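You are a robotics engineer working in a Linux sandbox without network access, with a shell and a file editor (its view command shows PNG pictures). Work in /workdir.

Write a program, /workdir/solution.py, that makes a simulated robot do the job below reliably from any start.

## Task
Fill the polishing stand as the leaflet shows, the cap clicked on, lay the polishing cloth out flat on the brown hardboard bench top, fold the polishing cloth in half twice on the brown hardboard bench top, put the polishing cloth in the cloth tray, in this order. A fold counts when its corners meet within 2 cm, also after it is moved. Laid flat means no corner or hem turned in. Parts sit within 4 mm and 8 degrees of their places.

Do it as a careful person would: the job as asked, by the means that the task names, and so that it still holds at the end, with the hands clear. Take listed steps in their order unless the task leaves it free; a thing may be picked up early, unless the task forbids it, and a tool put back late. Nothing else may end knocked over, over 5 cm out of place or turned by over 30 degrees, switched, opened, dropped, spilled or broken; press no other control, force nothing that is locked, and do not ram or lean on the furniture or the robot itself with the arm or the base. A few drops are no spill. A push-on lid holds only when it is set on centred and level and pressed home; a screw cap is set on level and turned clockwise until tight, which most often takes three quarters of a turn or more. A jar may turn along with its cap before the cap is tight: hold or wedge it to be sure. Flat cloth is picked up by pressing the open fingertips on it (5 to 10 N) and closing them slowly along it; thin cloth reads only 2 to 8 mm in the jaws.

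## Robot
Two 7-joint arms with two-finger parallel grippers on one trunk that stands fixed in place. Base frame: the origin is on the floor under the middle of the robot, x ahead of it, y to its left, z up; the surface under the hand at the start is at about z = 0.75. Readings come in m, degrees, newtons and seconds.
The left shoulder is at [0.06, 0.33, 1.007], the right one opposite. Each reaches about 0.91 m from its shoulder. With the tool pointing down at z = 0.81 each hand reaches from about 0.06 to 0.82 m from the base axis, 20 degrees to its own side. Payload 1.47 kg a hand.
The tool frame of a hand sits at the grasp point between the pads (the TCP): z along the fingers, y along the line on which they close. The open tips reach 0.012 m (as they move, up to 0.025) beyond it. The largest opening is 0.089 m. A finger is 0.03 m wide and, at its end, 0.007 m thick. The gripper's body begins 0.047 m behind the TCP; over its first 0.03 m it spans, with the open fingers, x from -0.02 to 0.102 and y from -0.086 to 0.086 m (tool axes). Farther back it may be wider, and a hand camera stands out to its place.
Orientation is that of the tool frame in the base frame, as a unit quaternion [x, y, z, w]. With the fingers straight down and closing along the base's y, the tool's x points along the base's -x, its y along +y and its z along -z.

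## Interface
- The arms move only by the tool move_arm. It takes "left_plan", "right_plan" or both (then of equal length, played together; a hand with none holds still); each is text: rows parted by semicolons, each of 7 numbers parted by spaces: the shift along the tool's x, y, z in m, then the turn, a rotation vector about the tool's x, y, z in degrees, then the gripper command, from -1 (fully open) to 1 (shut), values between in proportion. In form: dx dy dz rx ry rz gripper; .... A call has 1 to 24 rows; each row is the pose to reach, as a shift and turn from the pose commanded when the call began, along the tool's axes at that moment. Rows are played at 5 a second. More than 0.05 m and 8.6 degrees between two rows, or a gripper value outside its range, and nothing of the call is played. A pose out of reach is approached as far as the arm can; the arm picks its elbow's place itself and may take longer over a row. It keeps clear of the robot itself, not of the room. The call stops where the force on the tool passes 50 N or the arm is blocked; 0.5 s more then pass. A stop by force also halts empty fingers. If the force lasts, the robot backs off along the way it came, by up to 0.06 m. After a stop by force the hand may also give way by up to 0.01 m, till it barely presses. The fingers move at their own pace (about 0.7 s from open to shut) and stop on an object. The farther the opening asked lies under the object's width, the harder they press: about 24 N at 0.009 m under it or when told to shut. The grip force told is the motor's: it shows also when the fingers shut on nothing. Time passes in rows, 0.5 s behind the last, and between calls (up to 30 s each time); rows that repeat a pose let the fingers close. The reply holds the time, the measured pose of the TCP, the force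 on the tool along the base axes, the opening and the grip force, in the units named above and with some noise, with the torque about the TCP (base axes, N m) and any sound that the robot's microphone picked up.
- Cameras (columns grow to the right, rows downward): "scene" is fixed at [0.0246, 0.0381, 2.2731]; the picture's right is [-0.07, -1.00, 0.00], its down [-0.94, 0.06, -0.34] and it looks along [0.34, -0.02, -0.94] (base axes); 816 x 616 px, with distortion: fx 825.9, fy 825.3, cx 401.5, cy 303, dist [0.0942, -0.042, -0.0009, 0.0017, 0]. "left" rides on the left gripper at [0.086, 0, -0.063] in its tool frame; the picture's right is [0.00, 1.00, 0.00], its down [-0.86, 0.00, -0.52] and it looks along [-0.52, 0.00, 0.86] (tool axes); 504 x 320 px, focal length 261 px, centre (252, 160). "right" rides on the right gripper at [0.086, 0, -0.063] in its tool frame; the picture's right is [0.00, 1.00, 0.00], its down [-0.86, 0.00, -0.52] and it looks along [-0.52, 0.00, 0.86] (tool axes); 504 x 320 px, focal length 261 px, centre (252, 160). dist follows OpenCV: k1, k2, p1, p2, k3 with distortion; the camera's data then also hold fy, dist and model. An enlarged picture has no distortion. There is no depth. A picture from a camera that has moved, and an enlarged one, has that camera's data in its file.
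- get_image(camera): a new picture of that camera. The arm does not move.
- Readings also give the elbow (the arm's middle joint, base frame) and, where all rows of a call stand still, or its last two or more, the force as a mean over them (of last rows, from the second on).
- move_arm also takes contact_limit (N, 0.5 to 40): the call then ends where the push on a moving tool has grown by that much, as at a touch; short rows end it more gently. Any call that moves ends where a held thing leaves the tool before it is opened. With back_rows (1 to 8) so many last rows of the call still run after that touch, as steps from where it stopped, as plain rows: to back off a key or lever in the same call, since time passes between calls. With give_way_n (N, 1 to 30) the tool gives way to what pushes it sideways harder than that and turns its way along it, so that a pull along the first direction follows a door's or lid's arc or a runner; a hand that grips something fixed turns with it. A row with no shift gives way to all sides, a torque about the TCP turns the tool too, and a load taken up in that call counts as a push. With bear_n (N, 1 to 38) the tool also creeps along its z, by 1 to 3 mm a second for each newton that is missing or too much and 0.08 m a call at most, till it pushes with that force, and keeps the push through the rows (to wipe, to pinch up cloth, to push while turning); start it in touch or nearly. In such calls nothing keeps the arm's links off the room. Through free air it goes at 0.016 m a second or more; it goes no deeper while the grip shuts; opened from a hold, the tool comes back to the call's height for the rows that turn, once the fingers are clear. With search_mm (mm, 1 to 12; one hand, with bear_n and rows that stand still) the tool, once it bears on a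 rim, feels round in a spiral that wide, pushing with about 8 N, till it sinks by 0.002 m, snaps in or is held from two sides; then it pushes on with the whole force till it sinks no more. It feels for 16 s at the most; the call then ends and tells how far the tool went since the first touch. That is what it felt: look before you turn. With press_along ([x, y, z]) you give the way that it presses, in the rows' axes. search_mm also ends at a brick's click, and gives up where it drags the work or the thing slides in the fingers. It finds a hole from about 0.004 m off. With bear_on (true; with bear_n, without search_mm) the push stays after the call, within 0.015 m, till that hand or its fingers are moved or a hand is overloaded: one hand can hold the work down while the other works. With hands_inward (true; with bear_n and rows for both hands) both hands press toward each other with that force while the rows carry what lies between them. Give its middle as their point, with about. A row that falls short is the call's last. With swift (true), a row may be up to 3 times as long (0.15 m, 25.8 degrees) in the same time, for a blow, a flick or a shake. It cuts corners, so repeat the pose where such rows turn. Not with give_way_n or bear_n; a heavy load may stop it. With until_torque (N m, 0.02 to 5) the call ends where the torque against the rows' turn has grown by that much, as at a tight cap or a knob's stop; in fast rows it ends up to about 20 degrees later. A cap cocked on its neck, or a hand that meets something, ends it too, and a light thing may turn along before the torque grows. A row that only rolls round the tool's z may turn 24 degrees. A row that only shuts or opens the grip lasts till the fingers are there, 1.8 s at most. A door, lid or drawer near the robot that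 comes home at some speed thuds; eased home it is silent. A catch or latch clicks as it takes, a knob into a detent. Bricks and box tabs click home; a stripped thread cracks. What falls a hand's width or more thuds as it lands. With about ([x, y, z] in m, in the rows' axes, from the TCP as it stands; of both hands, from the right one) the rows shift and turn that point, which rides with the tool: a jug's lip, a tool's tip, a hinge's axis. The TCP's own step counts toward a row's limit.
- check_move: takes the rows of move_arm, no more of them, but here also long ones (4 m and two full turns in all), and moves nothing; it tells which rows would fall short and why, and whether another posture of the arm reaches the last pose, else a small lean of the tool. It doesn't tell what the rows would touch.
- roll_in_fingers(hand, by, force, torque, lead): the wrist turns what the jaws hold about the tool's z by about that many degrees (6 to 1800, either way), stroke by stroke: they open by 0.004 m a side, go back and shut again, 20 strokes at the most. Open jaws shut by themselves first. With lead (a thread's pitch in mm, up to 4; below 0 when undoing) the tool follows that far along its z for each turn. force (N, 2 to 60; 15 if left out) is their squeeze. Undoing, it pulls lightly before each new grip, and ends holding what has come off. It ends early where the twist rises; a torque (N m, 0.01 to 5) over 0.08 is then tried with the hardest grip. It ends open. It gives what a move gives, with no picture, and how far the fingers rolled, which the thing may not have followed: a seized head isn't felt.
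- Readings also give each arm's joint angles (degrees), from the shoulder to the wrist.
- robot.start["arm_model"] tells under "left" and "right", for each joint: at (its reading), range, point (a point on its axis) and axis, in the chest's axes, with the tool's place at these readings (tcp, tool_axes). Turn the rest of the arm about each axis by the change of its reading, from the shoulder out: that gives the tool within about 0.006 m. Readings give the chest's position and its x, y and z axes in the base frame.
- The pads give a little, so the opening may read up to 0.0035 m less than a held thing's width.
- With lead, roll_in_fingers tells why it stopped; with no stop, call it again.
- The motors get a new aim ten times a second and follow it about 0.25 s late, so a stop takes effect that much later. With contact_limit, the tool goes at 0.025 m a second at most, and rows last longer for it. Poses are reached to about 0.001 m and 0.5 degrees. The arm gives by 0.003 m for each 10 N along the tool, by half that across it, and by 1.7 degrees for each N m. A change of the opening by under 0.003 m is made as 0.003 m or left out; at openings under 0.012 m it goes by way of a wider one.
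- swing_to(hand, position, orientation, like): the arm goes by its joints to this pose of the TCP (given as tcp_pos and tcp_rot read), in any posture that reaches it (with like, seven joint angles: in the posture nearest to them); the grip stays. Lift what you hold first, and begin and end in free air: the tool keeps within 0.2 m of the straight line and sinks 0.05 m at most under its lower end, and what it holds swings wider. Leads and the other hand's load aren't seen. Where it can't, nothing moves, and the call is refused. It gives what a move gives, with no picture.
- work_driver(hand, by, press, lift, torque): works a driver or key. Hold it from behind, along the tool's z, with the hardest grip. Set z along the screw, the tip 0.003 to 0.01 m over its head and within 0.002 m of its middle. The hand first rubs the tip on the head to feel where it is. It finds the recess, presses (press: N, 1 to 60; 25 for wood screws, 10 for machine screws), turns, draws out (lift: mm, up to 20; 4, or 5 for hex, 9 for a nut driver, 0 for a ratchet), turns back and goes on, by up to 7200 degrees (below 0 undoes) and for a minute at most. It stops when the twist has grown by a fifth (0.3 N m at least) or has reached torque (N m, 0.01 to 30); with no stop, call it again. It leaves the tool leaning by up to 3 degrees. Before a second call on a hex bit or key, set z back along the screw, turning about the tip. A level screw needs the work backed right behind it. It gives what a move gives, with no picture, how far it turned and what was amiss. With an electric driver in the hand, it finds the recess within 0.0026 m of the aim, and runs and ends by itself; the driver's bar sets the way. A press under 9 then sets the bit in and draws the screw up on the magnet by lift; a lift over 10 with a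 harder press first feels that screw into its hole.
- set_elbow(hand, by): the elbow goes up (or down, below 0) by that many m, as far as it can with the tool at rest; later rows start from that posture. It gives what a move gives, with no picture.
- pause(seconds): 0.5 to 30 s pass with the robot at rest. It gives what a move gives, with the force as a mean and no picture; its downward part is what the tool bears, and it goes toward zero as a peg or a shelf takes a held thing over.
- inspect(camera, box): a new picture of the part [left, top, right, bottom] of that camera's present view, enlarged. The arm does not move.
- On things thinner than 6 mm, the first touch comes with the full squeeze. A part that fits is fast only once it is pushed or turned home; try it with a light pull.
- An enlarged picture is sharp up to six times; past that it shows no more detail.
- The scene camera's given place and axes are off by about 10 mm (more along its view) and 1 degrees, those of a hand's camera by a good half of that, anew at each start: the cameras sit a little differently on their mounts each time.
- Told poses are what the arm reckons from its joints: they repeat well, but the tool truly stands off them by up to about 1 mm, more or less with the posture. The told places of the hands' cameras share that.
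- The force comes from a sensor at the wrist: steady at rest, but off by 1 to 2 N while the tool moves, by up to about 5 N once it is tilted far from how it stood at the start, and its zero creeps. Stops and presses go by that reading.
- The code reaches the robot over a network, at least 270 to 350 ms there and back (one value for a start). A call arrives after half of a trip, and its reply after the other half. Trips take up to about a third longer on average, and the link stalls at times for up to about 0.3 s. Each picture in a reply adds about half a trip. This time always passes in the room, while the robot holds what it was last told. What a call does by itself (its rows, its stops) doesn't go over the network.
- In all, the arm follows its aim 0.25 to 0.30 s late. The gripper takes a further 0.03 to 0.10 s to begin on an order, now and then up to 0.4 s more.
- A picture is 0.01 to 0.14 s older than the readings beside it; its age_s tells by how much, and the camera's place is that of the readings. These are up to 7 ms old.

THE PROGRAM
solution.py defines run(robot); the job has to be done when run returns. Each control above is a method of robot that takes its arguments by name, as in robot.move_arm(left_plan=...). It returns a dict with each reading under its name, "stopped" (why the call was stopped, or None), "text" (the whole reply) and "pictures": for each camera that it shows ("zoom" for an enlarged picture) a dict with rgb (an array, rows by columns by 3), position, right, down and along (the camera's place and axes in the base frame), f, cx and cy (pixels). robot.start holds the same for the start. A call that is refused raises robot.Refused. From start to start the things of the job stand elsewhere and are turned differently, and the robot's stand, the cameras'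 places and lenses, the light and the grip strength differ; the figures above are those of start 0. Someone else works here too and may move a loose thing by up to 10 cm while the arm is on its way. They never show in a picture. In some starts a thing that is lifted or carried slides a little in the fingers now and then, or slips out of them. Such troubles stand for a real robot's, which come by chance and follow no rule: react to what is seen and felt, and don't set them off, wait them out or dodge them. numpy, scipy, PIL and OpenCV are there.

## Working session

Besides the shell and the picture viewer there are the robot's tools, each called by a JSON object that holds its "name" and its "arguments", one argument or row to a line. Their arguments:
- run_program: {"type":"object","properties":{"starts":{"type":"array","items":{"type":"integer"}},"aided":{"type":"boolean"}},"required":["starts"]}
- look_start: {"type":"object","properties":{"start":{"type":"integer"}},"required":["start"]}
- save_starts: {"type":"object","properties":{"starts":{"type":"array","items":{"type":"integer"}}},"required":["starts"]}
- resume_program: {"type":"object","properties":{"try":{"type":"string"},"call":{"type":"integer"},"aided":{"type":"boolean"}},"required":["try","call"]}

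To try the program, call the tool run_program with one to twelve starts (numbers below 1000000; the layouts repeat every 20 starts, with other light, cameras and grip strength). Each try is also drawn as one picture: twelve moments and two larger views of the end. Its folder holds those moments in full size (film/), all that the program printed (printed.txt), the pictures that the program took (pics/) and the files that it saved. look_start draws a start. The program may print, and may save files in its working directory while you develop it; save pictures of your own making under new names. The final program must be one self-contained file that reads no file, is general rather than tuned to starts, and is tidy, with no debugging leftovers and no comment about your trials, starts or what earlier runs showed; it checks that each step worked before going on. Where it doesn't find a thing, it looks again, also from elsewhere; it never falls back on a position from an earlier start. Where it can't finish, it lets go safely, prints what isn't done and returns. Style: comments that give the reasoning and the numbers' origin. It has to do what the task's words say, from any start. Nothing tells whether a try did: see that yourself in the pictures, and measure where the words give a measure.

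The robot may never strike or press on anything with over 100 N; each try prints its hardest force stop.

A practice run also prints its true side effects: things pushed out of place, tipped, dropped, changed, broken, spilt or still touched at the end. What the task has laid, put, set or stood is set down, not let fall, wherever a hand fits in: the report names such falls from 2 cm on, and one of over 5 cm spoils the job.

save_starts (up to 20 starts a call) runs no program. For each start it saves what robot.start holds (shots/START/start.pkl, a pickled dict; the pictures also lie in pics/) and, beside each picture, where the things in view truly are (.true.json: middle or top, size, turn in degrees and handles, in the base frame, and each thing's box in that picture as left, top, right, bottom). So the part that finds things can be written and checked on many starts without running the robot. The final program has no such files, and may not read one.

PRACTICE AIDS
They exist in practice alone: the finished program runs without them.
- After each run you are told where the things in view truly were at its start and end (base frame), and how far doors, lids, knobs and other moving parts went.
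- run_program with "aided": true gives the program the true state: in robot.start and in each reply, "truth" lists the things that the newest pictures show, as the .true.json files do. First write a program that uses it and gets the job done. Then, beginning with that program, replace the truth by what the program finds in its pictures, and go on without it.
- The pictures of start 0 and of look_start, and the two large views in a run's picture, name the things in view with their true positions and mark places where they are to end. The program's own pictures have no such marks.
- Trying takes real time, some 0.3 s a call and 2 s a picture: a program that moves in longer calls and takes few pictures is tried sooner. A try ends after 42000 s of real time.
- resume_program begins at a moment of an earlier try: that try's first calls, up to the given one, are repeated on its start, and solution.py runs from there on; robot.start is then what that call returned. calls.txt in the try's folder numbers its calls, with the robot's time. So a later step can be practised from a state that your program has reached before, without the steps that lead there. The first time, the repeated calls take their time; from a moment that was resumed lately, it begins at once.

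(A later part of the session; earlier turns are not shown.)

View /tmp/m209.png

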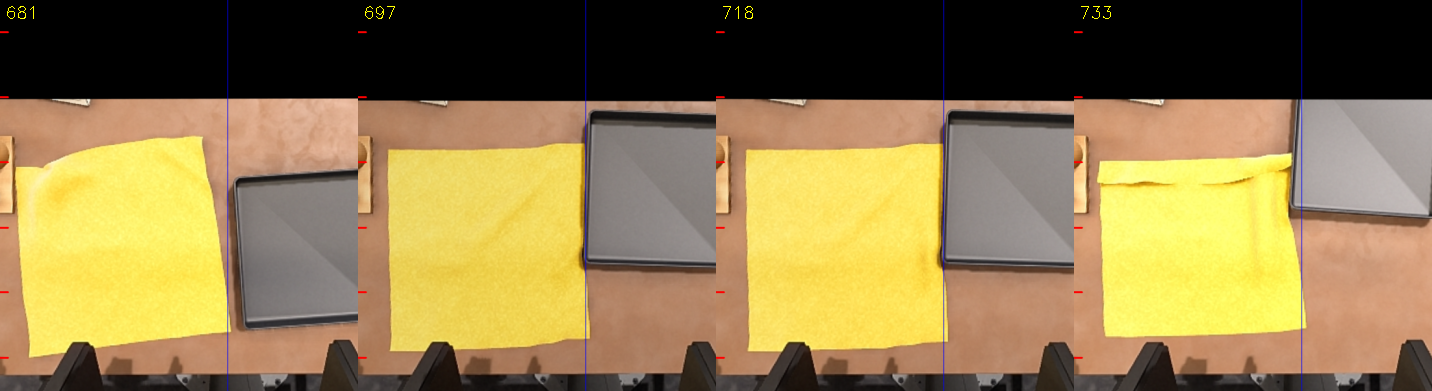

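```bash
cd /workdir; ls; ls runs | tail -30; wc -l src/* 2>/dev/null || wc -l dev/src/*
```

```text
dev
exp
pics
runs
shots
solution.py
src
start0
v
104_start159
104_start161
104_start164
104_start166
104_start168
104_start169
105_start167
105_start174
105_start175
105_start176
105_start177
105_start178
105_start179
105_start180
105_start181
105_start186
105_start188
105_start189
106_start202
106_start203
106_start204
106_start205
106_start207
106_start209
106_start210
106_start211
106_start212
106_start213
106_start216
106_start217
   458 src/10_motion.py
   303 src/20_camera.py
   279 src/30_shapes.py
    63 src/35_bench.py
   248 src/40_kit.py
   459 src/42_fill.py
   151 src/50_outline.py
   237 src/60_hands.py
   170 src/70_cloth.py
   115 src/71_corners.py
   235 src/72_flatten.py
   236 src/74_fold.py
   101 src/76_stow.py
    56 src/90_run.py
  3111 total
```

```bash
cd /workdir; cat src/60_hands.py src/70_cloth.py
```

```text
# ----------------------------------------------------------------------------
# Two hands on the cloth
# ----------------------------------------------------------------------------

PRESS = 7.0             # N on the open fingertips for a pinch: the middle of what the task advises
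SLIDE = 3.0             # N on shut fingertips to slide the cloth: it clings to them far more than to the bench
ONE_LAYER = 0.0012      # a pinch of one layer reads 2 to 3 mm, an empty one 0
LAYER = 0.00115         # what a layer measures under a pressing fingertip
CROSSING = 0.14         # fingertips over the bench on the way: above the capped bottle
POISED = 0.075          # and before they go down: above a heap of cloth

# A hem is pinched from its edge: the outer finger comes down on the bench just beyond it and pushes it
# against the inner one, which pins the cloth. All layers then stand up between them as one low ridge.
HEM_OPENING = 0.05
BEYOND_HEM = 0.003
HEM_INSET = 0.01        # from the corner to the finger's middle; a corner that sticks out would be creased
RIDGE = 0.042           # the length of cloth that such a ridge takes up
PITCHES = (0, 3, -3, 7, -7, 12, -12, 18, -18)
# A hem that has been turned over is let go on the move: way, height over the cloth and opening. The
# trailing finger stays while the grip opens, then pushes the ridge over and strokes it flat.
LEAVE = [(0.015, 0.006, 0.03), (0.035, 0.004, None), (0.07, 0.0025, None)]


class Stance:
    """Both hands' places as figures that can be blended without the hands crossing.

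    middle: between the fingertips; height: their lowest edge's over the bench;
    angle: the turn of the line from right to left, 0 when they are side by side;
    half: half their distance; yaws, pitches and rolls: of the left and the right tool, the yaws not wrapped.
    """

    def __init__(self, middle, height, angle, half, yaws, pitches=(0.0, 0.0), rolls=(0.0, 0.0)):
        self.middle, self.height, self.angle, self.half = np.array(middle, float), height, angle, half
        self.yaws, self.pitches, self.rolls = np.array([yaws, pitches, rolls], float)

    @classmethod
    def on(cls, left, right, *turns):
        return cls((left + right) / 2, 0.0, wrap(heading(left - right) - 90), np.linalg.norm(left - right) / 2,
                   *turns or [(0.0, 0.0)])

    def but(self, **changes):
        return Stance(**{**vars(self), **changes})

    def toward(self, other, share):
        return Stance(**{name: value + share * (vars(other)[name] - value) for name, value in vars(self).items()})

    @property
    def spots(self):
        return [self.middle + side * self.half * direction(self.angle + 90) for side in (1, -1)]


def poised(xy, z, R, opening):
    """The pose and opening that have the lowest edge of the fingertips at a height over a place."""
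    p = at(xy - tip_reach(opening) * R[:2, 2], 0)
    return at(p, z - lowest(finger_boxes(opening), p, R)), R, opening


def blended(stances, count=4):
    return [a.toward(b, (k + 1) / count) for a, b in zip(stances, stances[1:]) for k in range(count)]


class Hands:
    """The moves that all work on the cloth is made of."""

    def __init__(self, rig, bench, obstacles):
        self.rig, self.bench, self.z = rig, bench, bench.z
        self.arms = rig.arms
        self.obstacles = obstacles

    def poses(self, stance, opening=0.0):
        heights = self.z + stance.height + FINGER_HALF * np.abs(np.sin(np.radians(stance.pitches)))
        return {arm: arm.leaning(at(xy, z), tool(*turns), opening) for arm, xy, z, *turns in
                zip(self.arms, stance.spots, heights, stance.yaws, stance.pitches, stance.rolls)}

    def room(self, p, R, opening):
        return clearance(hand_boxes(opening), p, R, self.obstacles)

    def pitches_for(self, arm, xy, yaw, opening):
        """The pitches with which a hand can press both fingertips on a spot, the least first.

        Only pitch keeps the two tips level, so no other lean will do for a pinch. The fingers
        need room all the way to shut, or they might take the tray's wall between them.
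        """
        across = direction(yaw + 90) * (opening / 2 + 0.007)
        if abs(yaw - arm.azimuth(xy)) > 150 or self.bench.margin([xy + across, xy - across]) < 0.004:
            return
        for pitch in PITCHES:
            R = tool(yaw, pitch)
            p = at(xy, self.z) - tip_reach(opening) * R[:, 2]
            poses = [(p, opening), (p + 0.03 * UP, opening), (p + 0.01 * UP, opening / 2), (p + 0.01 * UP, 0.0)]
            if all(self.room(place, R, width) > 0.006 for place, width in poses) and arm.bends(p, R):
                yield pitch

    def hem_grips(self, hems, inwards, layers, choices):
        """Stances that pinch at two places, with their costs; `inwards` point from each hem into the cloth.

        Each hand has its camera toward either end of the hem. Its outer finger
        is lower by the thickness of the layers that the inner one stands on.
        """
        angle, hands = Stance.on(*hems).angle, []
        for arm, hem, other, inward in zip(self.arms, hems, hems[::-1], inwards):
            xy, grips = hem + inward * (HEM_OPENING / 2 - BEYOND_HEM), []
            for yaw in angle + wrap(heading(inward) - angle, 180) + np.array([90, -90]):
                # The camera stands out by 0.105 m and the other hand's wrist by 0.055 m.
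                if 0.06 < direction(yaw) @ (other - hem) <= math.dist(hem, other) < 0.15:
                    continue
                roll = math.degrees(layers * THICKNESS / (HEM_OPENING + 0.007)) * np.sign(inward @ direction(yaw + 90))
                grips += [(abs(pitch) / 15 + abs(yaw - arm.azimuth(xy)) / 300, xy, yaw, pitch, roll)
                          for pitch in itertools.islice(self.pitches_for(arm, xy, yaw, HEM_OPENING), choices)]
            hands.append(grips)
        for left, right in itertools.product(*hands):
            costs, spots, *turns = zip(left, right)
            yield sum(costs), Stance.on(*spots, *turns)

    def allows(self, stances, opening=0.0):
        """Whether the hands can take these stances, clear of each other and of all that stands about."""
        if any(abs(yaw - arm.azimuth(xy)) > 152 for stance in stances
               for arm, xy, yaw in zip(self.arms, stance.spots, stance.yaws)):
            return False
        for stance in stances:
            poses = self.poses(stance, opening)
            left, right = [arm.spheres(p, R, opening) for arm, (p, R) in poses.items()]
            if left is None or right is None or any(self.room(p, R, opening) < 0.004 for p, R in poses.values()):
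                return False
            if (spatial.distance.cdist(left[:, :3], right[:, :3]) - left[:, 3:] - right[:, 3]).min() < 0.012:
                return False
        return True

    def approach(self, grip):
        """The way from side by side to just over a grip; the hands turn before they close in."""
        wide = grip.but(height=CROSSING, half=max(grip.half, 0.13))
        return blended([Stance(grip.middle, 0.25, 0.0, 0.15, (0, 0)), wide], 3) + [
            grip.but(height=CROSSING - 0.02), grip.but(height=POISED)]

    def can_take(self, grip, opening=0.0):
        return self.allows([grip] + self.approach(grip)[::-1], opening)

    def glide(self, stances, step=0.03, opening=None):
        ways = [self.poses(stance, opening or 0.0) for stance in stances]
        return self.rig.follow({arm: [(*poses[arm], opening) for poses in ways] for arm in self.arms}, step, onward=True)

    def shift(self, moves, step=0.015, **options):
        """Move {arm: [(shift, opening), ...]} from where the hands are, without turning."""
        return self.rig.follow({arm: [(arm.p + shift, None, opening) for shift, opening in way]
                                for arm, way in moves.items()}, step, onward=True, **options)

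    def land(self, spots, force):
        """Bring the fingertips down on {arm: xy} and let them bear; False if they meet something hard first."""
        moves = {}
        for arm, xy in spots.items():
            sink = lowest(finger_boxes(arm.width), arm.p, arm.R) - self.z - 0.012
            # The last 0.01 m go along the fingers.
            moves[arm] = [(at(xy - arm.tip[:2] + 0.01 * arm.R[:2, 2] / arm.R[2, 2], -sink), None)]
        stop = self.shift(moves, 0.01)
        if stop or any(np.linalg.norm(arm.force) > 12 for arm in spots):
            log("   no landing", stop, *[arm.force for arm in spots])  #D
            return False
        self.rig.stay(spots, 6, onward=True, bear_n=force)
        return True

    def slide(self, stances, step=0.014):
        """Move bearing fingertips through stances; where a hand leans, its lowest edge keeps its height."""
        fingers, ways = finger_boxes(0.0), [self.poses(stance) for stance in stances]
        paths = {}
        for arm in self.arms:
            level = lowest(fingers, arm.p, arm.R)
            paths[arm] = [(at(p, level - lowest(fingers, at(p, 0), R)), R, None) for p, R in (way[arm] for way in ways)]
        return self.rig.follow(paths, step, onward=True, bear_n=SLIDE)

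    def pinch(self, spots, inwards):
        """Press the open fingertips on {arm: xy} and close them slowly, the one toward `inwards` staying where it is."""
        if self.land(spots, PRESS):
            log("   landed", *["%s h %.1f F %.0f" % (a.name[0], 1000 * (a.tip[2] - self.z), a.force[2]) for a in spots])  #D
            self.rig.follow({arm: [(arm.p + at(inwards[arm], 0) * (arm.grip - opening) / 2, None, opening)
                                   for opening in [*np.linspace(arm.grip, 0, 8)[1:], 0, 0]] for arm in spots},
                            onward=True, bear_n=PRESS)
            log("   pinch", *["%s w %.1f" % (a.name[0], a.width * 1000) for a in spots])  #D

    def take(self, spots, inwards, shifts, least=(ONE_LAYER, ONE_LAYER)):
        """Pinch with both hands; one that holds too little tries again, shifted inward. Returns those that fail."""
        failed = self.arms
        for shift in shifts:
            if shift:
                self.shift({arm: [(0.002 * UP, 0.02), (0.03 * UP, HEM_OPENING)] for arm in failed})
            self.pinch({arm: spots[arm] + shift * inwards[arm] for arm in failed}, inwards)
            failed = [arm for arm, width in zip(self.arms, least) if arm.grip > 0 or arm.width < width]
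            if not failed:
                break
        return failed

    def hold(self):
        return all(arm.width > ONE_LAYER for arm in self.arms)

    def leave(self, arms, toward, layers):
        """Let go of a hem that lies turned over, the top one of so many layers."""
        moves, opening = {}, LEAVE[0][2]
        for arm in arms:
            level = lowest(finger_boxes(opening), arm.p, arm.R) - self.z - layers * THICKNESS
            # The stroke ends before the first thing in its way.
            most = max(itertools.takewhile(lambda far: self.room(arm.p + at(far * toward, -level), arm.R, opening) > 0.004
                                           and arm.posture(arm.p + at(far * toward, 0.04), arm.R) is not None,
                                           np.linspace(0, LEAVE[-1][0], 15)), default=0.0)
            log("   stroke %.0f" % (1000 * most)) if most < 0.069 else None  #D
            moves[arm] = [(at(min(far, most) * toward, height - level), opening) for far, height, opening in LEAVE]
        self.shift(moves, 0.01)
        self.withdraw(arms)

    def withdraw(self, arms, opening=None):
        """Open, if asked to, and draw the fingers out upward."""
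        if opening is not None and any(arm.grip < opening - 0.003 for arm in arms):
            self.shift({arm: [(0.003 * UP, (arm.grip + opening) / 2)] + [(0.004 * UP, opening)] * 2 for arm in arms})
        paths = {}
        for arm in arms:
            back = arm.p - 0.03 * arm.R[:, 2]
            paths[arm] = [(back, None, None), (arm.drawn_in(back + 0.05 * UP, arm.R), None, None)]
        self.rig.follow(paths, 0.02, onward=True)

    def retreat(self, grip, opening):
        """Give up a grip and go back by the way in, on which the hands are known to miss each other."""
        self.withdraw(self.arms, opening)
        self.glide(self.approach(grip)[-2::-1], 0.04, opening)

    def stretch(self, most):
        """Draw the hands apart until the cloth between them is taut; returns half their distance."""
        left, right = self.arms
        apart = unit(at(left.p - right.p, 0))
        for _ in range(4):
            gap, pull = np.linalg.norm(left.tip - right.tip), (right.force - left.force) @ apart / 2
            # The wrists' force readings are good to about a newton.
            if gap > most - 0.002 or pull > 1.25:
                break
            self.shift({left: [(apart * (most - gap) / 2, None)], right: [(apart * (gap - most) / 2, None)]},
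                       0.004, contact_limit=1.5)
        gap, pull = np.linalg.norm(left.tip - right.tip), (right.force - left.force) @ apart / 2
        log("   taut at %.0f pull %.1f w %.1f %.1f" % (1000 * gap, pull, 1000 * left.width, 1000 * right.width))  #D
        # Each newton of pull has stretched cloth and arms by about a millimetre.
        return (gap - 0.001 * max(pull, 0)) / 2
# ----------------------------------------------------------------------------
# The cloth's place of work
# ----------------------------------------------------------------------------

# Camera x, y from the stand's, yaw and pitch for looking over the right arm's side.
TRAY_SURVEY = [(0.42, -0.35, 60, 25), (0.50, -0.45, 95, 10), (0.56, -0.45, 15, 38), (0.47, -0.60, 0, 27),
               (0.54, -0.75, -25, 38), (0.50, -0.75, -70, 10)]


class Workplace:
    """The free part of the bench between the stand and the tray, and the cloth on it."""

    def __init__(self, rig, bench, stand, standing):
        self.rig, self.bench, self.z = rig, bench, bench.z
        self.left, self.right = rig.arms
        self.stand, self.standing = stand, standing
        self.hands = Hands(rig, bench, standing)
        self.tray = self.fixtures = self.site = None
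        self.heart = None                  # the way from the folded cloth's middle to its creases

    def begin(self):
        """Calibrate the right camera, find the tray and choose where to work."""
        self.rig.park(self.left)
        self.search_tray()
        self.choose_site()

    def search_tray(self):
        for turned in (0, 15, -15):
            views = self.rig.views_from(self.right, [
                camera_pose([x, self.stand.T[1, 3] + y, self.z + SURVEY_HEIGHT - 0.04 * (k % 2)], yaw + turned, pitch)
                for k, (x, y, yaw, pitch) in enumerate(TRAY_SURVEY)], self.z + 0.25)
            mount, _, agreed = fit_mount(views, self.z, 0.0003)
            log("right mount", mount, agreed)  #D
            if agreed >= 30:
                self.right.mount = mount
            for view in views:
                view.correct(self.right.mount)
            self.bench.add(views)
            if self.find_tray(views):
                return
        raise Trouble("the tray was not found")

    def look_at_tray(self):
        """Find the tray anew, as it may have been moved; returns the outline of the cloth in or near it."""
        self.rig.park(self.left)
        for _ in range(2):
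            centre = self.tray.T[:2, 3]
            views = self.rig.views_from(self.right, [
                camera_pose(at(centre + side * 0.06 * Y - 0.02 * X, self.z + 0.4), 0, 27) for side in (1, -1)], self.z + 0.2)
            if self.find_tray(views):
                break
            self.search_tray()
        return Outline(views, Chart(centre - 0.42, centre + 0.42, 0.001), self.z + TRAY_FLOOR)

    def beyond_tray(self, points):
        """How far places lie outside the tray's floor; below zero inside."""
        return np.abs((points - self.tray.T[:2, 3]) @ self.tray.T[:2, :2]).max(axis=-1) - (TRAY_HALF - 0.004)

    def find_tray(self, views):
        beside = self.bench.chart.points(0)[..., 1] < self.stand.T[1, 3] - 0.3
        T, rating = find_fixture(TRAY, [view.besides("yellow") for view in views],
                                 self.bench.chart, self.z, self.bench.top * beside)
        log("tray", T[:2, 3], heading(T[:, 0]), rating)  #D
        if rating > 0.25:
            self.tray = Thing(TRAY, T)
            walls = [polyline(rectangle([0, 0], half, half, z), 0.004)[0]
                     for half in (TRAY_HALF, TRAY_HALF - 0.004) for z in np.linspace(0.002, TRAY_TOP, 6)]
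            walls = moved(T, np.concatenate(walls))
            self.hands.obstacles = np.concatenate([self.standing, walls])
            self.fixtures = spatial.cKDTree(np.concatenate([self.stand.cloud, walls])[:, :2])
        return rating > 0.25

    def choose_site(self):
        """The middle of the square in which the flat cloth has the most room and is best within reach."""
        things = [self.stand.cloud[::5], self.tray.cloud[::20], self.bench.leaflet[self.bench.leaflet[:, 2] < self.z + 0.02]]

        def merit(xy):
            corners = rectangle(xy, SIDE / 2, SIDE / 2, 0)[:, :2]
            reach = [np.linalg.norm(corner - arm.shoulder) for corner, arm in
                     zip(corners, (self.right, self.right, self.left, self.left))]
            stand, tray, leaflet = [np.abs(points[:, :2] - xy).max(axis=1).min() - SIDE / 2 for points in things]
            margins = np.array([self.bench.margin(corners) - 0.015, stand - 0.005, tray, leaflet + 0.01,
                                min(reach) - 0.19, 0.77 - max(reach)])
            return -np.exp(-margins / 0.015).sum()

        middle = self.stand.T[:2, 3] + [-0.09, -0.335]
        self.site = max((middle + offset for offset in itertools.product(np.arange(-0.05, 0.06, 0.01),
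                                                                         np.arange(-0.06, 0.06, 0.005))), key=merit)
        log("site", self.site, self.site - middle, merit(self.site))  #D

    @property
    def edge(self):
        """The x of the bench's front edge."""
        return next(x for x in np.arange(self.site[0], 0, -0.002) if self.bench.margin([x, self.site[1]]) < 0.002)

    def look(self):
        """The cloth's outline from both hands' cameras; they move if it is not all in view."""
        centre = self.site
        for arm in self.rig.arms:
            self.rig.unwind(arm)
        for aside in (None, (0, 0), (0, -0.15), (0, 0.15), (0.1, 0), (0, 0)):
            self.rig.travel({arm: (*camera_pose(at(centre + side * 0.14 * Y, self.z + 0.45), 0, 24), OPEN)
                             for arm, side in ((self.left, 1), (self.right, -1))}, self.z + CROSSING + 0.03, ROW_STEP)
            outline = Outline([self.rig.look(arm) for arm in self.rig.arms],
                              Chart(centre - 0.42, centre + 0.42, 0.001), self.z)
            found = outline.area > 0.08 * SIDE ** 2
            if found and (outline.whole or aside is not None):
                return outline
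            centre = np.clip(outline.middle, self.site - 0.15, self.site + 0.15) if found else self.site + (aside or 0)
        raise Trouble("the cloth was not found")

    def in_place(self, outline, spots):
        """Whether the cloth still lies under the hands as it was seen; someone may have moved it."""
        arm = max(spots, key=lambda arm: arm is self.right)
        lost, gained = outline.differs(self.rig.look(arm), spots[arm], self.z)
        log("   differs %.2f %.2f" % (lost, gained))  #D
        return lost < 0.15

    def poise(self, outline, stance, opening):
        """Go over a stance; returns {arm: xy} to come down on, or nothing if the cloth is not there."""
        spots = dict(zip(self.rig.arms, stance.spots))
        stop = self.hands.glide(self.hands.approach(stance), 0.04, opening)
        log("   poised", stop) if stop else None  #D
        return spots if not stop and self.in_place(outline, spots) else {}

    def run_up(self, last, toward, longest):
        """How far behind the hands' last stance hanging cloth can come down on the bare bench."""
        hem = np.linspace(*last.but(half=last.half + 0.03).spots, 20)
        for far in np.arange(longest, 0, -0.005):
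            line = hem - far * toward
            if self.bench.margin(line) > 0.01 and self.fixtures.query(line)[0].min() > 0.005:
                return far
        return 0.0

    def align(self, outline, side, goal, spot):
        """Bring the folded cloth to a spot, with the side that faces about `side` toward `goal`.

        Returns its outline and that side's direction then.
        """
        for _ in range(4):
            middle, side, _, _ = outline.axes(side)
            by = wrap(heading(goal) - heading(side))
            if abs(by) < 10 and np.linalg.norm(middle - spot) < 0.02:
                break
            side = goal if self.swivel(outline, by, spot) else side
            outline = self.look()
        return outline, side

    def swivel(self, outline, by, spot):
        """Turn the cloth under one hand's open fingertips and slide it to a spot; False if it was not there."""
        rig, hands, start = self.rig, self.hands, outline.box.mean(axis=0)
        radius = np.linalg.norm(outline.points - start, axis=1).max()
        # It turns where its corners pass the stand and the tray and stay on the bench.
        pivot = max((self.site + offset for offset in itertools.product(np.arange(-0.06, 0.065, 0.01), repeat=2)),
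                    key=lambda xy: min(self.fixtures.query(xy)[0], self.bench.margin(xy) + 0.01, radius + 0.015)
                    - 0.05 * np.linalg.norm(xy - self.site))
        arm = min(rig.arms, key=lambda arm: np.linalg.norm(self.site - arm.shoulder))
        short = min(outline.box[1] - outline.box[0], outline.box[2] - outline.box[1], key=np.linalg.norm)
        easy = arm.azimuth(start) - by / 2
        yaw = easy + wrap(heading(short) - easy, 180)
        rig.park(rig.other(arm))
        rig.travel({arm: (at(start, self.z + POISED), tool(yaw), OPEN)}, self.z + CROSSING)
        landed = self.in_place(outline, {arm: start}) and hands.land({arm: start}, 2 * SLIDE)
        if landed:
            way = [(pivot, 0), (pivot, by), (spot, by)]
            stop = rig.follow({arm: [(at(xy, arm.p[2]), tool(yaw + turned), None) for xy, turned in way]}, 0.01,
                              onward=True, bear_n=2 * SLIDE)
            log("   swivelled", arm.name, "%.0f" % by, pivot - self.site, stop, arm.force)  #D
        hands.withdraw([arm])
        return landed
```

```bash
cd /workdir; cat src/72_flatten.py src/76_stow.py src/90_run.py
```

```text
# ----------------------------------------------------------------------------
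# Laying the cloth out flat
# ----------------------------------------------------------------------------

# Fingertips behind their last place and over the bench while they lay hanging cloth down. Its
# low hem touches first and is dragged for some centimetres, which draws the sheet straight.
LAY_OPEN = [(0.345, 0.27), (0.28, 0.235), (0.16, 0.14), (0.04, 0.045), (0.0, 0.01)]
# The same from before the bench: the low hem hangs over its edge, which strokes it straight.
LAY_OVER_EDGE = [(0.345, 0.23), (0.28, 0.19), (0.16, 0.12), (0.04, 0.04), (0.0, 0.01)]
HANG = 0.31             # fingertips over the bench when the cloth hangs free from a hem
NEARLY_OPEN = 0.78      # from this share of its area on, what is amiss lies along the hems
SMALL_FLAP = 0.03       # the gap left by a turned corner that is too light to drop open when it hangs
TIME_ALLOWED = 6000     # s on the robot's clock; enough to begin again with the cloth about ten times
ON_CLOTH = 0.02         # so much further in, both fingers stand on the cloth and take only its top layer


class Spreader:
    """Opens the cloth by hanging it from two corners and laying it down; then brushes and pulls out what is left."""

    def __init__(self, place):
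        self.place, self.hands, self.rig, self.z = place, place.hands, place.rig, place.z
        self.corners = Corners(place)
        self.spoiled = []                  # corners that have been tried in vain

    def flatten(self):
        """Work on the cloth until it lies flat; returns its outline."""
        idle, best, brushed, pulls, rucks, turns = 0, 0.0, [], 0, 0, 0
        heart, self.place.heart = self.place.heart, None
        for step in itertools.count():
            if self.rig.reply["clock"] > TIME_ALLOWED:
                raise Trouble("the cloth would not lie flat and stay folded")
            outline = self.place.look()
            # After much work, a lack of length that is too slight for a turned hem will do.
            if outline.is_flat(0.008 if step < 15 and pulls < 2 else 0.012):
                curls = self.corners.curls(outline)
                if rucks < len(RUCKS) and any([self.corners.ruck(outline, xy, RUCKS[rucks])
                                               for xy, height in curls if height > SLIGHT_CURL]):
                    rucks += 1
                    continue
                # Spreading turns the cloth over, and with it a curl that has not given way.
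                idle, best, brushed, pulls, rucks, turns, self.spoiled = 0, 0.0, [], 0, 0, turns + 1, []
                if max(height for _, height in curls) < STEEP_CURL or turns > 2 or not self.spread(outline, False):
                    return outline
                continue
            # Folds are undone from the cloth's own corners, which lie across from the creases.
            if step == 0 and heart is not None:
                if outline.share < 0.45:
                    self.gather(outline, sorted(outline.corners, key=lambda corner: corner.xy @ heart)[:1])
                    continue
                idle, best = 1, outline.share
            if self.place.beyond_tray(outline.points).min() < -0.02:
                self.gather(outline, outline.corners)
                continue
            if outline.share > 0.93:
                flaps = [(apex, outline.gap(apex)) for apex in outline.box if outline.gap(apex)]
                fresh = [(apex, gap) for apex, gap in flaps if all(np.linalg.norm(apex - xy) > 0.1 for xy in brushed)]
                log("  gaps", [round(1000 * gap) for _, gap in flaps], len(fresh))  #D
                if fresh and max(gap for _, gap in flaps) < SMALL_FLAP:
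                    brushed += [apex for apex, _ in fresh]
                    if any([self.brush(outline, *flap) for flap in fresh]):
                        continue
                if not flaps and outline.share > 0.96 and pulls < 2 and self.pull(outline):
                    pulls += 1
                    continue
            # What has been tried stays in doubt until the cloth lies more open than before.
            if outline.share > min(best + 0.05, NEARLY_OPEN):
                idle, best, self.spoiled = 0, outline.share, self.spoiled[-2:] if outline.share < NEARLY_OPEN else []
            idle, brushed, pulls, rucks = idle + 1, [], 0, 0
            if idle <= 7 and self.spread(outline, idle > 1):
                continue
            if idle > 7 or outline.share < 0.3 or (idle > 1 and outline.share < 0.6):
                self.gather(outline, outline.corners)
                idle, best = 0, 0.0
            else:
                self.place.swivel(outline, wrap(-heading(outline.axes(X)[1]), 90) if idle == 1 else 45, self.place.site)

    # Lifting

    def doubt(self, corner):
        return corner.flaw + 3.0 * sum(np.linalg.norm(corner.xy - xy) < 0.05 for xy in self.spoiled)

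    def pairs(self, outline):
        """Pairs of corners, anticlockwise, the likeliest ends of one hem first."""
        pairs = []
        for a, b in itertools.permutations(outline.corners, 2):
            chord, way = b.xy - a.xy, (b.way - a.way) % outline.length
            if 0.1 < np.linalg.norm(chord) < SIDE + 0.013 and way < 0.42:
                between = [c.flaw for c in outline.corners if 0.03 < (c.way - a.way) % outline.length < way - 0.03]
                cost = (self.doubt(a) + self.doubt(b) + 1.5 * (2 - (a.after - b.before) @ unit(chord))
                        + 2 * max(0.0, 2.5 - min(between, default=9)) + 20 * max(0.0, way - SIDE - 0.02)
                        + 20 * max(0.0, 0.2 - way))
                pairs.append((cost, a, b))
        return sorted(pairs, key=lambda pair: pair[0])

    def spread_plans(self, outline, stuck):
        """Ways to take two corners, with their costs; the cloth is then laid down toward `sense` times x.

        That always turns it over, as a ridge opens well only when it is pushed over from behind.
        A corner that looks true is taken from its edge, unless that has led nowhere.
        """
        for (cost, a, b), sense in itertools.product(self.pairs(outline)[:8], (1, -1)):
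            ends = [(a, a.after, left_of(a.after)), (b, b.before, -left_of(b.before))][::sense]
            hems = [outline.hem_near(corner.xy, along, inward, HEM_INSET) + inward * ON_CLOTH
                    * (stuck or corner.flaw > (3.0 if outline.share > NEARLY_OPEN else 1.6)) for corner, along, inward in ends]
            inwards, angle = [inward for *_, inward in ends], Stance.on(*hems).angle
            if abs(angle) < 110:
                # Turning far in the air tangles a heap.
                cost += (1.2 - outline.share) * abs(angle) / 35
                for effort, grip in self.hands.hem_grips(hems, inwards, 1, 3):
                    yield cost + effort, grip, inwards, sense

    def lays(self, grip, sense):
        """The stances that lift the cloth and those that lay it down, the better way first."""
        place = self.place
        last = Stance(place.site + sense * (SIDE / 2 - RIDGE) * X, 0.0, 0.0, SIDE / 2 - HEM_INSET,
                      90 * np.sign(grip.yaws - grip.angle))
        ways = [(last.middle[0] - place.edge + 0.02, LAY_OVER_EDGE)] if sense > 0 else []
        for start, way in ways + [(place.run_up(last, sense * X, LAY_OPEN[0][0]), LAY_OPEN)]:
            lay = [last.but(middle=last.middle - sense * (min(far, start) if k else start) * X, height=height)
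                   for k, (far, height) in enumerate(way)]
            hang = lay[0].but(height=HANG, half=grip.half)
            yield [grip.toward(hang, share).but(height=min(HANG, 0.08 + 0.4 * share)) for share in np.arange(1, 7) / 6], lay

    def spread(self, outline, stuck):
        """Lift the cloth by two corners and lay it down by dragging; False if no two can be taken."""
        hands, arms = self.hands, self.rig.arms
        plans = sorted(self.spread_plans(outline, stuck), key=lambda plan: plan[0])[:120]
        plan = next(((grip, inwards, sense, lift, lay) for _, grip, inwards, sense in plans if hands.can_take(grip, HEM_OPENING)
                     for lift, lay in self.lays(grip, sense) if hands.allows(lift + lay)), None)
        if not plan:
            log("  no way to spread")  #D
            return False
        grip, inwards, sense, lift, lay = plan
        log("  spread sense %d angle %.0f stuck %d edge %d" % (sense, grip.angle, stuck, lay[0].height < 0.25), grip.yaws, grip.pitches, *grip.spots, "deep", [round(1000 * outline.depth(xy)) for xy in grip.spots])  #D
        spots = self.place.poise(outline, grip, HEM_OPENING)
        failed = hands.take(spots, dict(zip(arms, inwards)), (0.0, 0.015)) if spots else arms
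        if not failed:
            hands.shift({arm: [(0.03 * UP, None), (0.07 * UP, None)] for arm in arms})
            failed = [arm for arm in arms if arm.width < ONE_LAYER]
            if failed:
                hands.shift({arm: [(-0.05 * UP, None)] for arm in arms})
        if failed:
            log("   failed", *[arm.name for arm in failed])  #D
            self.spoiled += [spots[arm] for arm in failed if spots]
            hands.retreat(grip, 0.045)
            return True
        stop = hands.glide(lift)
        half = hands.stretch(2 * lay[0].half + 0.003) if hands.hold() else lay[0].half
        stop = hands.glide([stance.but(half=half) for stance in lay])
        log("   laid", stop, *[arm.width for arm in arms])  #D
        self.spoiled += [arm.tip[:2] + sense * 0.02 * X for arm in arms]
        hands.leave(arms, sense * X, 1)
        return True

    def gather(self, outline, corners):
        """Lift the cloth by one corner and trail it over the bench, which shakes out folds and bares others."""
        hands, place = self.hands, self.place
        options = []
        for corner, arm, side, deeper in itertools.product(corners, self.rig.arms, (90, -90, 45, -45), (0, 0.03)):
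            xy, yaw = corner.xy + (0.047 + deeper) * corner.inward, heading(corner.inward) + side
            yaw = arm.azimuth(xy) + wrap(yaw - arm.azimuth(xy))
            options.append((self.doubt(corner) + (abs(side) < 90) + 75 * deeper + abs(yaw - arm.azimuth(xy)) / 300
                            + 2 * np.linalg.norm(xy - arm.shoulder), arm, xy, yaw))
        options += [(99, arm, outline.middle, yaw) for arm in self.rig.arms for yaw in (0, 45, -45, 90, -90)]
        for _, arm, xy, yaw in sorted(options, key=lambda option: option[0]):
            pitch = next(hands.pitches_for(arm, xy, yaw, 0.065), None)
            if pitch is not None:
                break
        else:
            raise Trouble("the cloth is out of reach")
        log("  gather", arm.name, xy, yaw, pitch)  #D
        self.rig.park(self.rig.other(arm))
        self.rig.travel({arm: (*arm.leaning(at(xy, self.z + POISED), tool(yaw, pitch), 0.065), 0.065)},
                        self.z + CROSSING + 0.02)
        self.spoiled.append(xy)
        if place.in_place(outline, {arm: xy}):
            hands.pinch({arm: xy}, {arm: np.zeros(2)})
        if arm.grip == 0 and arm.width > ONE_LAYER:
            site, end = place.site, place.site - 0.13 * X
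            way = [(xy, 0.1), ((xy + site) / 2, 0.3), (site + 0.1 * X, 0.44), (site + 0.12 * X, 0.33),
                   (site, 0.15), (end + 0.02 * X, 0.04), (end, 0.02)]
            self.rig.follow({arm: [(*arm.leaning(at(spot, self.z + height), tool(yaw * max(0, 1 - k / 2))), None)
                                   for k, (spot, height) in enumerate(way)]}, 0.03, onward=True)
            self.spoiled = [end]
        hands.withdraw([arm], 0.05)

    # Tidying

    def brush(self, outline, apex, gap):
        """Stroke outward over a blunt corner, just clear of one layer: that opens a flap which lies on top."""
        hands, out = self.hands, outline.outward(apex)
        # The flap's tip lies twice the gap from where it belongs.
        ends = [apex - (2 * gap + 0.02) * out, apex + 0.005 * out]
        options = [(np.linalg.norm(apex - arm.shoulder) + abs(twist) / 500, arm, arm.azimuth(apex) + twist)
                   for arm in self.rig.arms for side in (90, -90) for twist in [wrap(heading(out) + side - arm.azimuth(apex))]]
        for _, arm, yaw in sorted(options, key=lambda option: option[0]):
            pitches = set.intersection(*[set(hands.pitches_for(arm, xy, yaw, 0.0)) for xy in ends])
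            if pitches:
                break
        else:
            return False
        R = tool(yaw, min(pitches, key=abs))
        start, end = [at(xy - tip_reach(0.0) * R[:2, 2], self.z + THICKNESS + 0.0015 - lowest(finger_boxes(0.0), np.zeros(3), R))
                      for xy in ends]
        log("  brush", arm.name, apex, yaw, min(pitches, key=abs))  #D
        self.rig.park(self.rig.other(arm))
        self.rig.travel({arm: (start + 0.03 * UP, R, 0.0)}, self.z + CROSSING + 0.02)
        self.rig.follow({arm: [(start, None, None), (end, None, None)]}, 0.008, onward=True)
        hands.withdraw([arm])
        return True

    def pull(self, outline):
        """Press down the two corners that lie most too near each other, and slide them to where a flat square has them."""
        hands, quad, middle = self.hands, outline.quad, outline.quad.mean(axis=0)
        spin = heading(sum(spun(corner - middle, -90 * k) for k, corner in enumerate(quad)))
        goals = np.array([middle + (SIDE / math.sqrt(2) + 0.004) * direction(spin + 90 * k) for k in range(4)])
        # A short side means a pleat, while a short diagonal may be a mere skew; it counts half.
        lack = {(k - 1, k): SIDE - outline.sides[k - 1] for k in range(4)}
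        lack.update({(k, k + 2): (math.sqrt(2) * SIDE - outline.diagonals[k]) / 2 for k in range(2)})
        ends = sorted(max(lack, key=lack.get), key=lambda k: -quad[k][1])
        start = Stance.on(*[quad[k] + 0.03 * unit(middle - quad[k]) for k in ends])
        end = Stance.on(*[goals[k] + 0.03 * unit(middle - quad[k]) for k in ends])
        if self.place.bench.margin(start.spots + end.spots) < 0.02:
            return False
        for yaws in itertools.product((0, 45, -45, 90, -90), repeat=2):
            if hands.allows([end.but(yaws=yaws)]) and hands.can_take(start.but(yaws=yaws)):
                break
        else:
            return False
        log("  pull", *[(1000 * (goals[k] - quad[k])).round() for k in ends])  #D
        spots = self.place.poise(outline, start.but(yaws=yaws), 0.0)
        if spots and hands.land(spots, SLIDE):
            hands.slide([end.but(yaws=yaws)], 0.006)
        hands.retreat(start.but(yaws=yaws), 0.0)
        return True
# ----------------------------------------------------------------------------
# Putting the cloth in the tray
# ----------------------------------------------------------------------------

TENT_INSET = 0.025      # so far from its tip a corner just fits between the open fingers
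TENT_PRESS = 4.0        # N, to keep the fingertips on the bench so that the bottom layer cannot slip under them
HALF_DIAGONAL = 0.113   # of the folded cloth
TOW_HEIGHT = 0.075      # the cloth then slopes down from the fingers over the tray's wall


class Stower:
    """Tows the folded cloth into the tray by its heart, the corner where the two creases meet.

    The fingers stand on either side of that corner and squeeze it up into a small tent. That
    takes all layers and draws each alike; a grip on one side would shift them on each other.
    """

    def __init__(self, place):
        self.place, self.hands, self.rig, self.z = place, place.hands, place.rig, place.z
        self.arm = place.right

    def put_away(self, outline):
        """Put the folded cloth in the tray; False if it does not lie in there with its corners together."""
        place = self.place
        place.look_at_tray()
        for _ in range(4):
            if place.beyond_tray(outline.middle) > 0.04:
                toward = unit(place.tray.T[:2, 3] - place.site)
                outline, side = place.align(outline, spun(place.heart, 45), spun(toward, 45), place.site)
                place.heart = spun(side, -45)
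                if not outline.is_folded(2):
                    return False
            place.heart = self.stow(outline)
            outline = place.look_at_tray()
            if self.inside(outline):
                return Corners(place).meet(outline, self.z + TRAY_FLOOR)
            if not outline.whole or place.beyond_tray(outline.middle) > 0.04:
                outline = place.look()
        return False

    def inside(self, outline):
        return outline.whole and self.place.beyond_tray(outline.points).max() < 0.006

    def trail(self, start, out):
        """Places, headings and heights for fingertips that tow the cloth in along a diagonal of the tray."""
        tray = self.place.tray.T
        centre, middle = tray[:2, 3], start - (HALF_DIAGONAL - TENT_INSET) * out
        axis = max((direction(heading(tray[:, 0]) + 45 + 90 * k) for k in range(4)),
                   key=lambda axis: axis @ (centre - middle + 0.05 * out))
        goal = centre + (HALF_DIAGONAL - TENT_INSET) * axis
        far = np.linalg.norm(goal - start)
        # A trailer lags behind a turn, so the way overdoes it.
        gate = goal - min(0.55 * far, 0.2) * spun(axis, 0.5 * wrap(heading(axis) - heading(out)))
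        share = np.linspace(0, 1, 200)[:, None]
        handles = [start, start + 0.15 * far * out, gate, gate, goal]
        path = sum(math.comb(4, k) * share ** k * (1 - share) ** (4 - k) * handle for k, handle in enumerate(handles))
        # The cloth follows like a trailer, and the hand turns with it.
        axle, way = start - 0.11 * out, []
        for xy in path:
            axle = xy + 0.11 * unit(axle - xy)
            way.append((xy, heading(xy - axle), min(TOW_HEIGHT, TRAY_FLOOR + 0.003 + min(
                1.2 * np.linalg.norm(xy - start), 0.6 * np.linalg.norm(goal - xy)))))
        return way[7::8]

    def pose(self, xy, R, height, opening):
        """The pose that has the lowest edge of the fingertips at a height over a place."""
        p, R = self.arm.leaning(at(xy, self.z + height), R, opening)
        return at(p, self.z + height - lowest(finger_boxes(opening), at(p, 0), R)), R

    def stow(self, outline):
        """One attempt; returns the way that the heart points after it."""
        rig, arm, hands = self.rig, self.arm, self.hands
        out = spun(outline.axes(spun(self.place.heart, 45))[1], -45)
        start = max(outline.box, key=lambda xy: xy @ out) - TENT_INSET * out
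        way = self.trail(start, out)
        spin = min((0, 180), key=lambda spin: max(abs(wrap(yaw + spin - arm.azimuth(xy))) for xy, yaw, _ in way))
        yaw = arm.azimuth(start) + wrap(heading(out) + spin - arm.azimuth(start))
        pitch = next(hands.pitches_for(arm, start, yaw, OPEN), None)
        log("  stow spin", spin, "pitch", pitch, "turn %.0f" % wrap(way[-1][1] - heading(out)))  #D
        if pitch is None:
            return out
        rig.park(self.place.left)
        rig.travel({arm: (*self.pose(start, tool(yaw, pitch), POISED, OPEN), OPEN)}, self.z + CROSSING, ROW_STEP)
        if self.place.in_place(outline, {arm: start}) and hands.land({arm: start}, TENT_PRESS):
            rig.follow({arm: [(None, None, opening) for opening in [*np.linspace(OPEN, 0, 12)[1:], 0, 0]]},
                       onward=True, bear_n=TENT_PRESS)
            log("   tent w %.1f" % (1000 * arm.width))  #D
            for first in range(0, len(way), 5):
                part = way[first:first + 5]
                # Should the tray have been moved, the last part of the way may come down on its wall.
                care = {"contact_limit": 6} if part[-1] is way[-1] else {}
                if arm.width < ONE_LAYER or rig.follow(
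                        {arm: [(*self.pose(xy, tool(yaw + spin), height, 0.0), 0.0) for xy, yaw, height in part]},
                        0.012, onward=True, **care):
                    log("   tow ends", first, "w %.1f" % (1000 * arm.width))  #D
                    break
                out = direction(part[2][1])
        # The tent must have room to sink, or it would cling to the fingers.
        opening = next((wide for wide in (0.06, 0.05, 0.04, 0.03) if hands.room(arm.p, arm.R, wide) > 0.004), 0.02)
        hands.withdraw([arm], opening)
        return out
# ----------------------------------------------------------------------------
# The job
# ----------------------------------------------------------------------------

STEPS = ["filling the stand", "laying the cloth flat", "folding it twice", "putting it in the tray"]


class Job:
    """The steps in their order; `done` counts those that have been seen to have worked."""

    def __init__(self, robot):
        self.rig, self.bench = Rig(robot), Bench()
        self.done = 0

    def fill_stand(self):
        """Returns the cloth's place of work beside the filled stand."""
        rig = self.rig
        rig.swing(rig.right, at(rig.right.shoulder + [0.29, -0.02], 1.1), tool(0))
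        kit = Kit(rig, self.bench)
        kit.begin()
        Filler(kit).fill()
        self.done = 1
        place = Workplace(rig, self.bench, kit.stand, kit.rigid())
        place.begin()
        return place

    def do_cloth(self, place):
        """Lay out, fold and put away; a fold that is or comes undone is begun again from the flat cloth."""
        while self.done < len(STEPS):
            self.done = 1
            outline = Spreader(place).flatten()
            self.done = 2
            outline = Folder(place).twice(outline)
            if outline:
                self.done = 3
                self.done += Stower(place).put_away(outline)

    def clear_hands(self):
        """Set down whatever a hand still holds, and take both up out of the way."""
        rig = self.rig
        for arm in rig.arms:
            if arm.grip < 0.002 < arm.width:
                rig.go(arm, at(arm.p, self.bench.z), step=0.005, contact_limit=3)
                rig.set_grip(arm, min(arm.width + 0.02, OPEN), 2)
            rig.go(arm, arm.drawn_in(at(arm.p, max(arm.p[2], self.bench.z + 0.2)), arm.R), step=0.02)
        for arm in rig.arms:
            rig.park(arm)


def run(robot):
    job = Job(robot)
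    try:
        job.do_cloth(job.fill_stand())
    except (Trouble, robot.Refused) as trouble:
        print("Stopped because %s. Not done: %s." % (trouble, ", ".join(STEPS[job.done:])))
    job.clear_hands()
```

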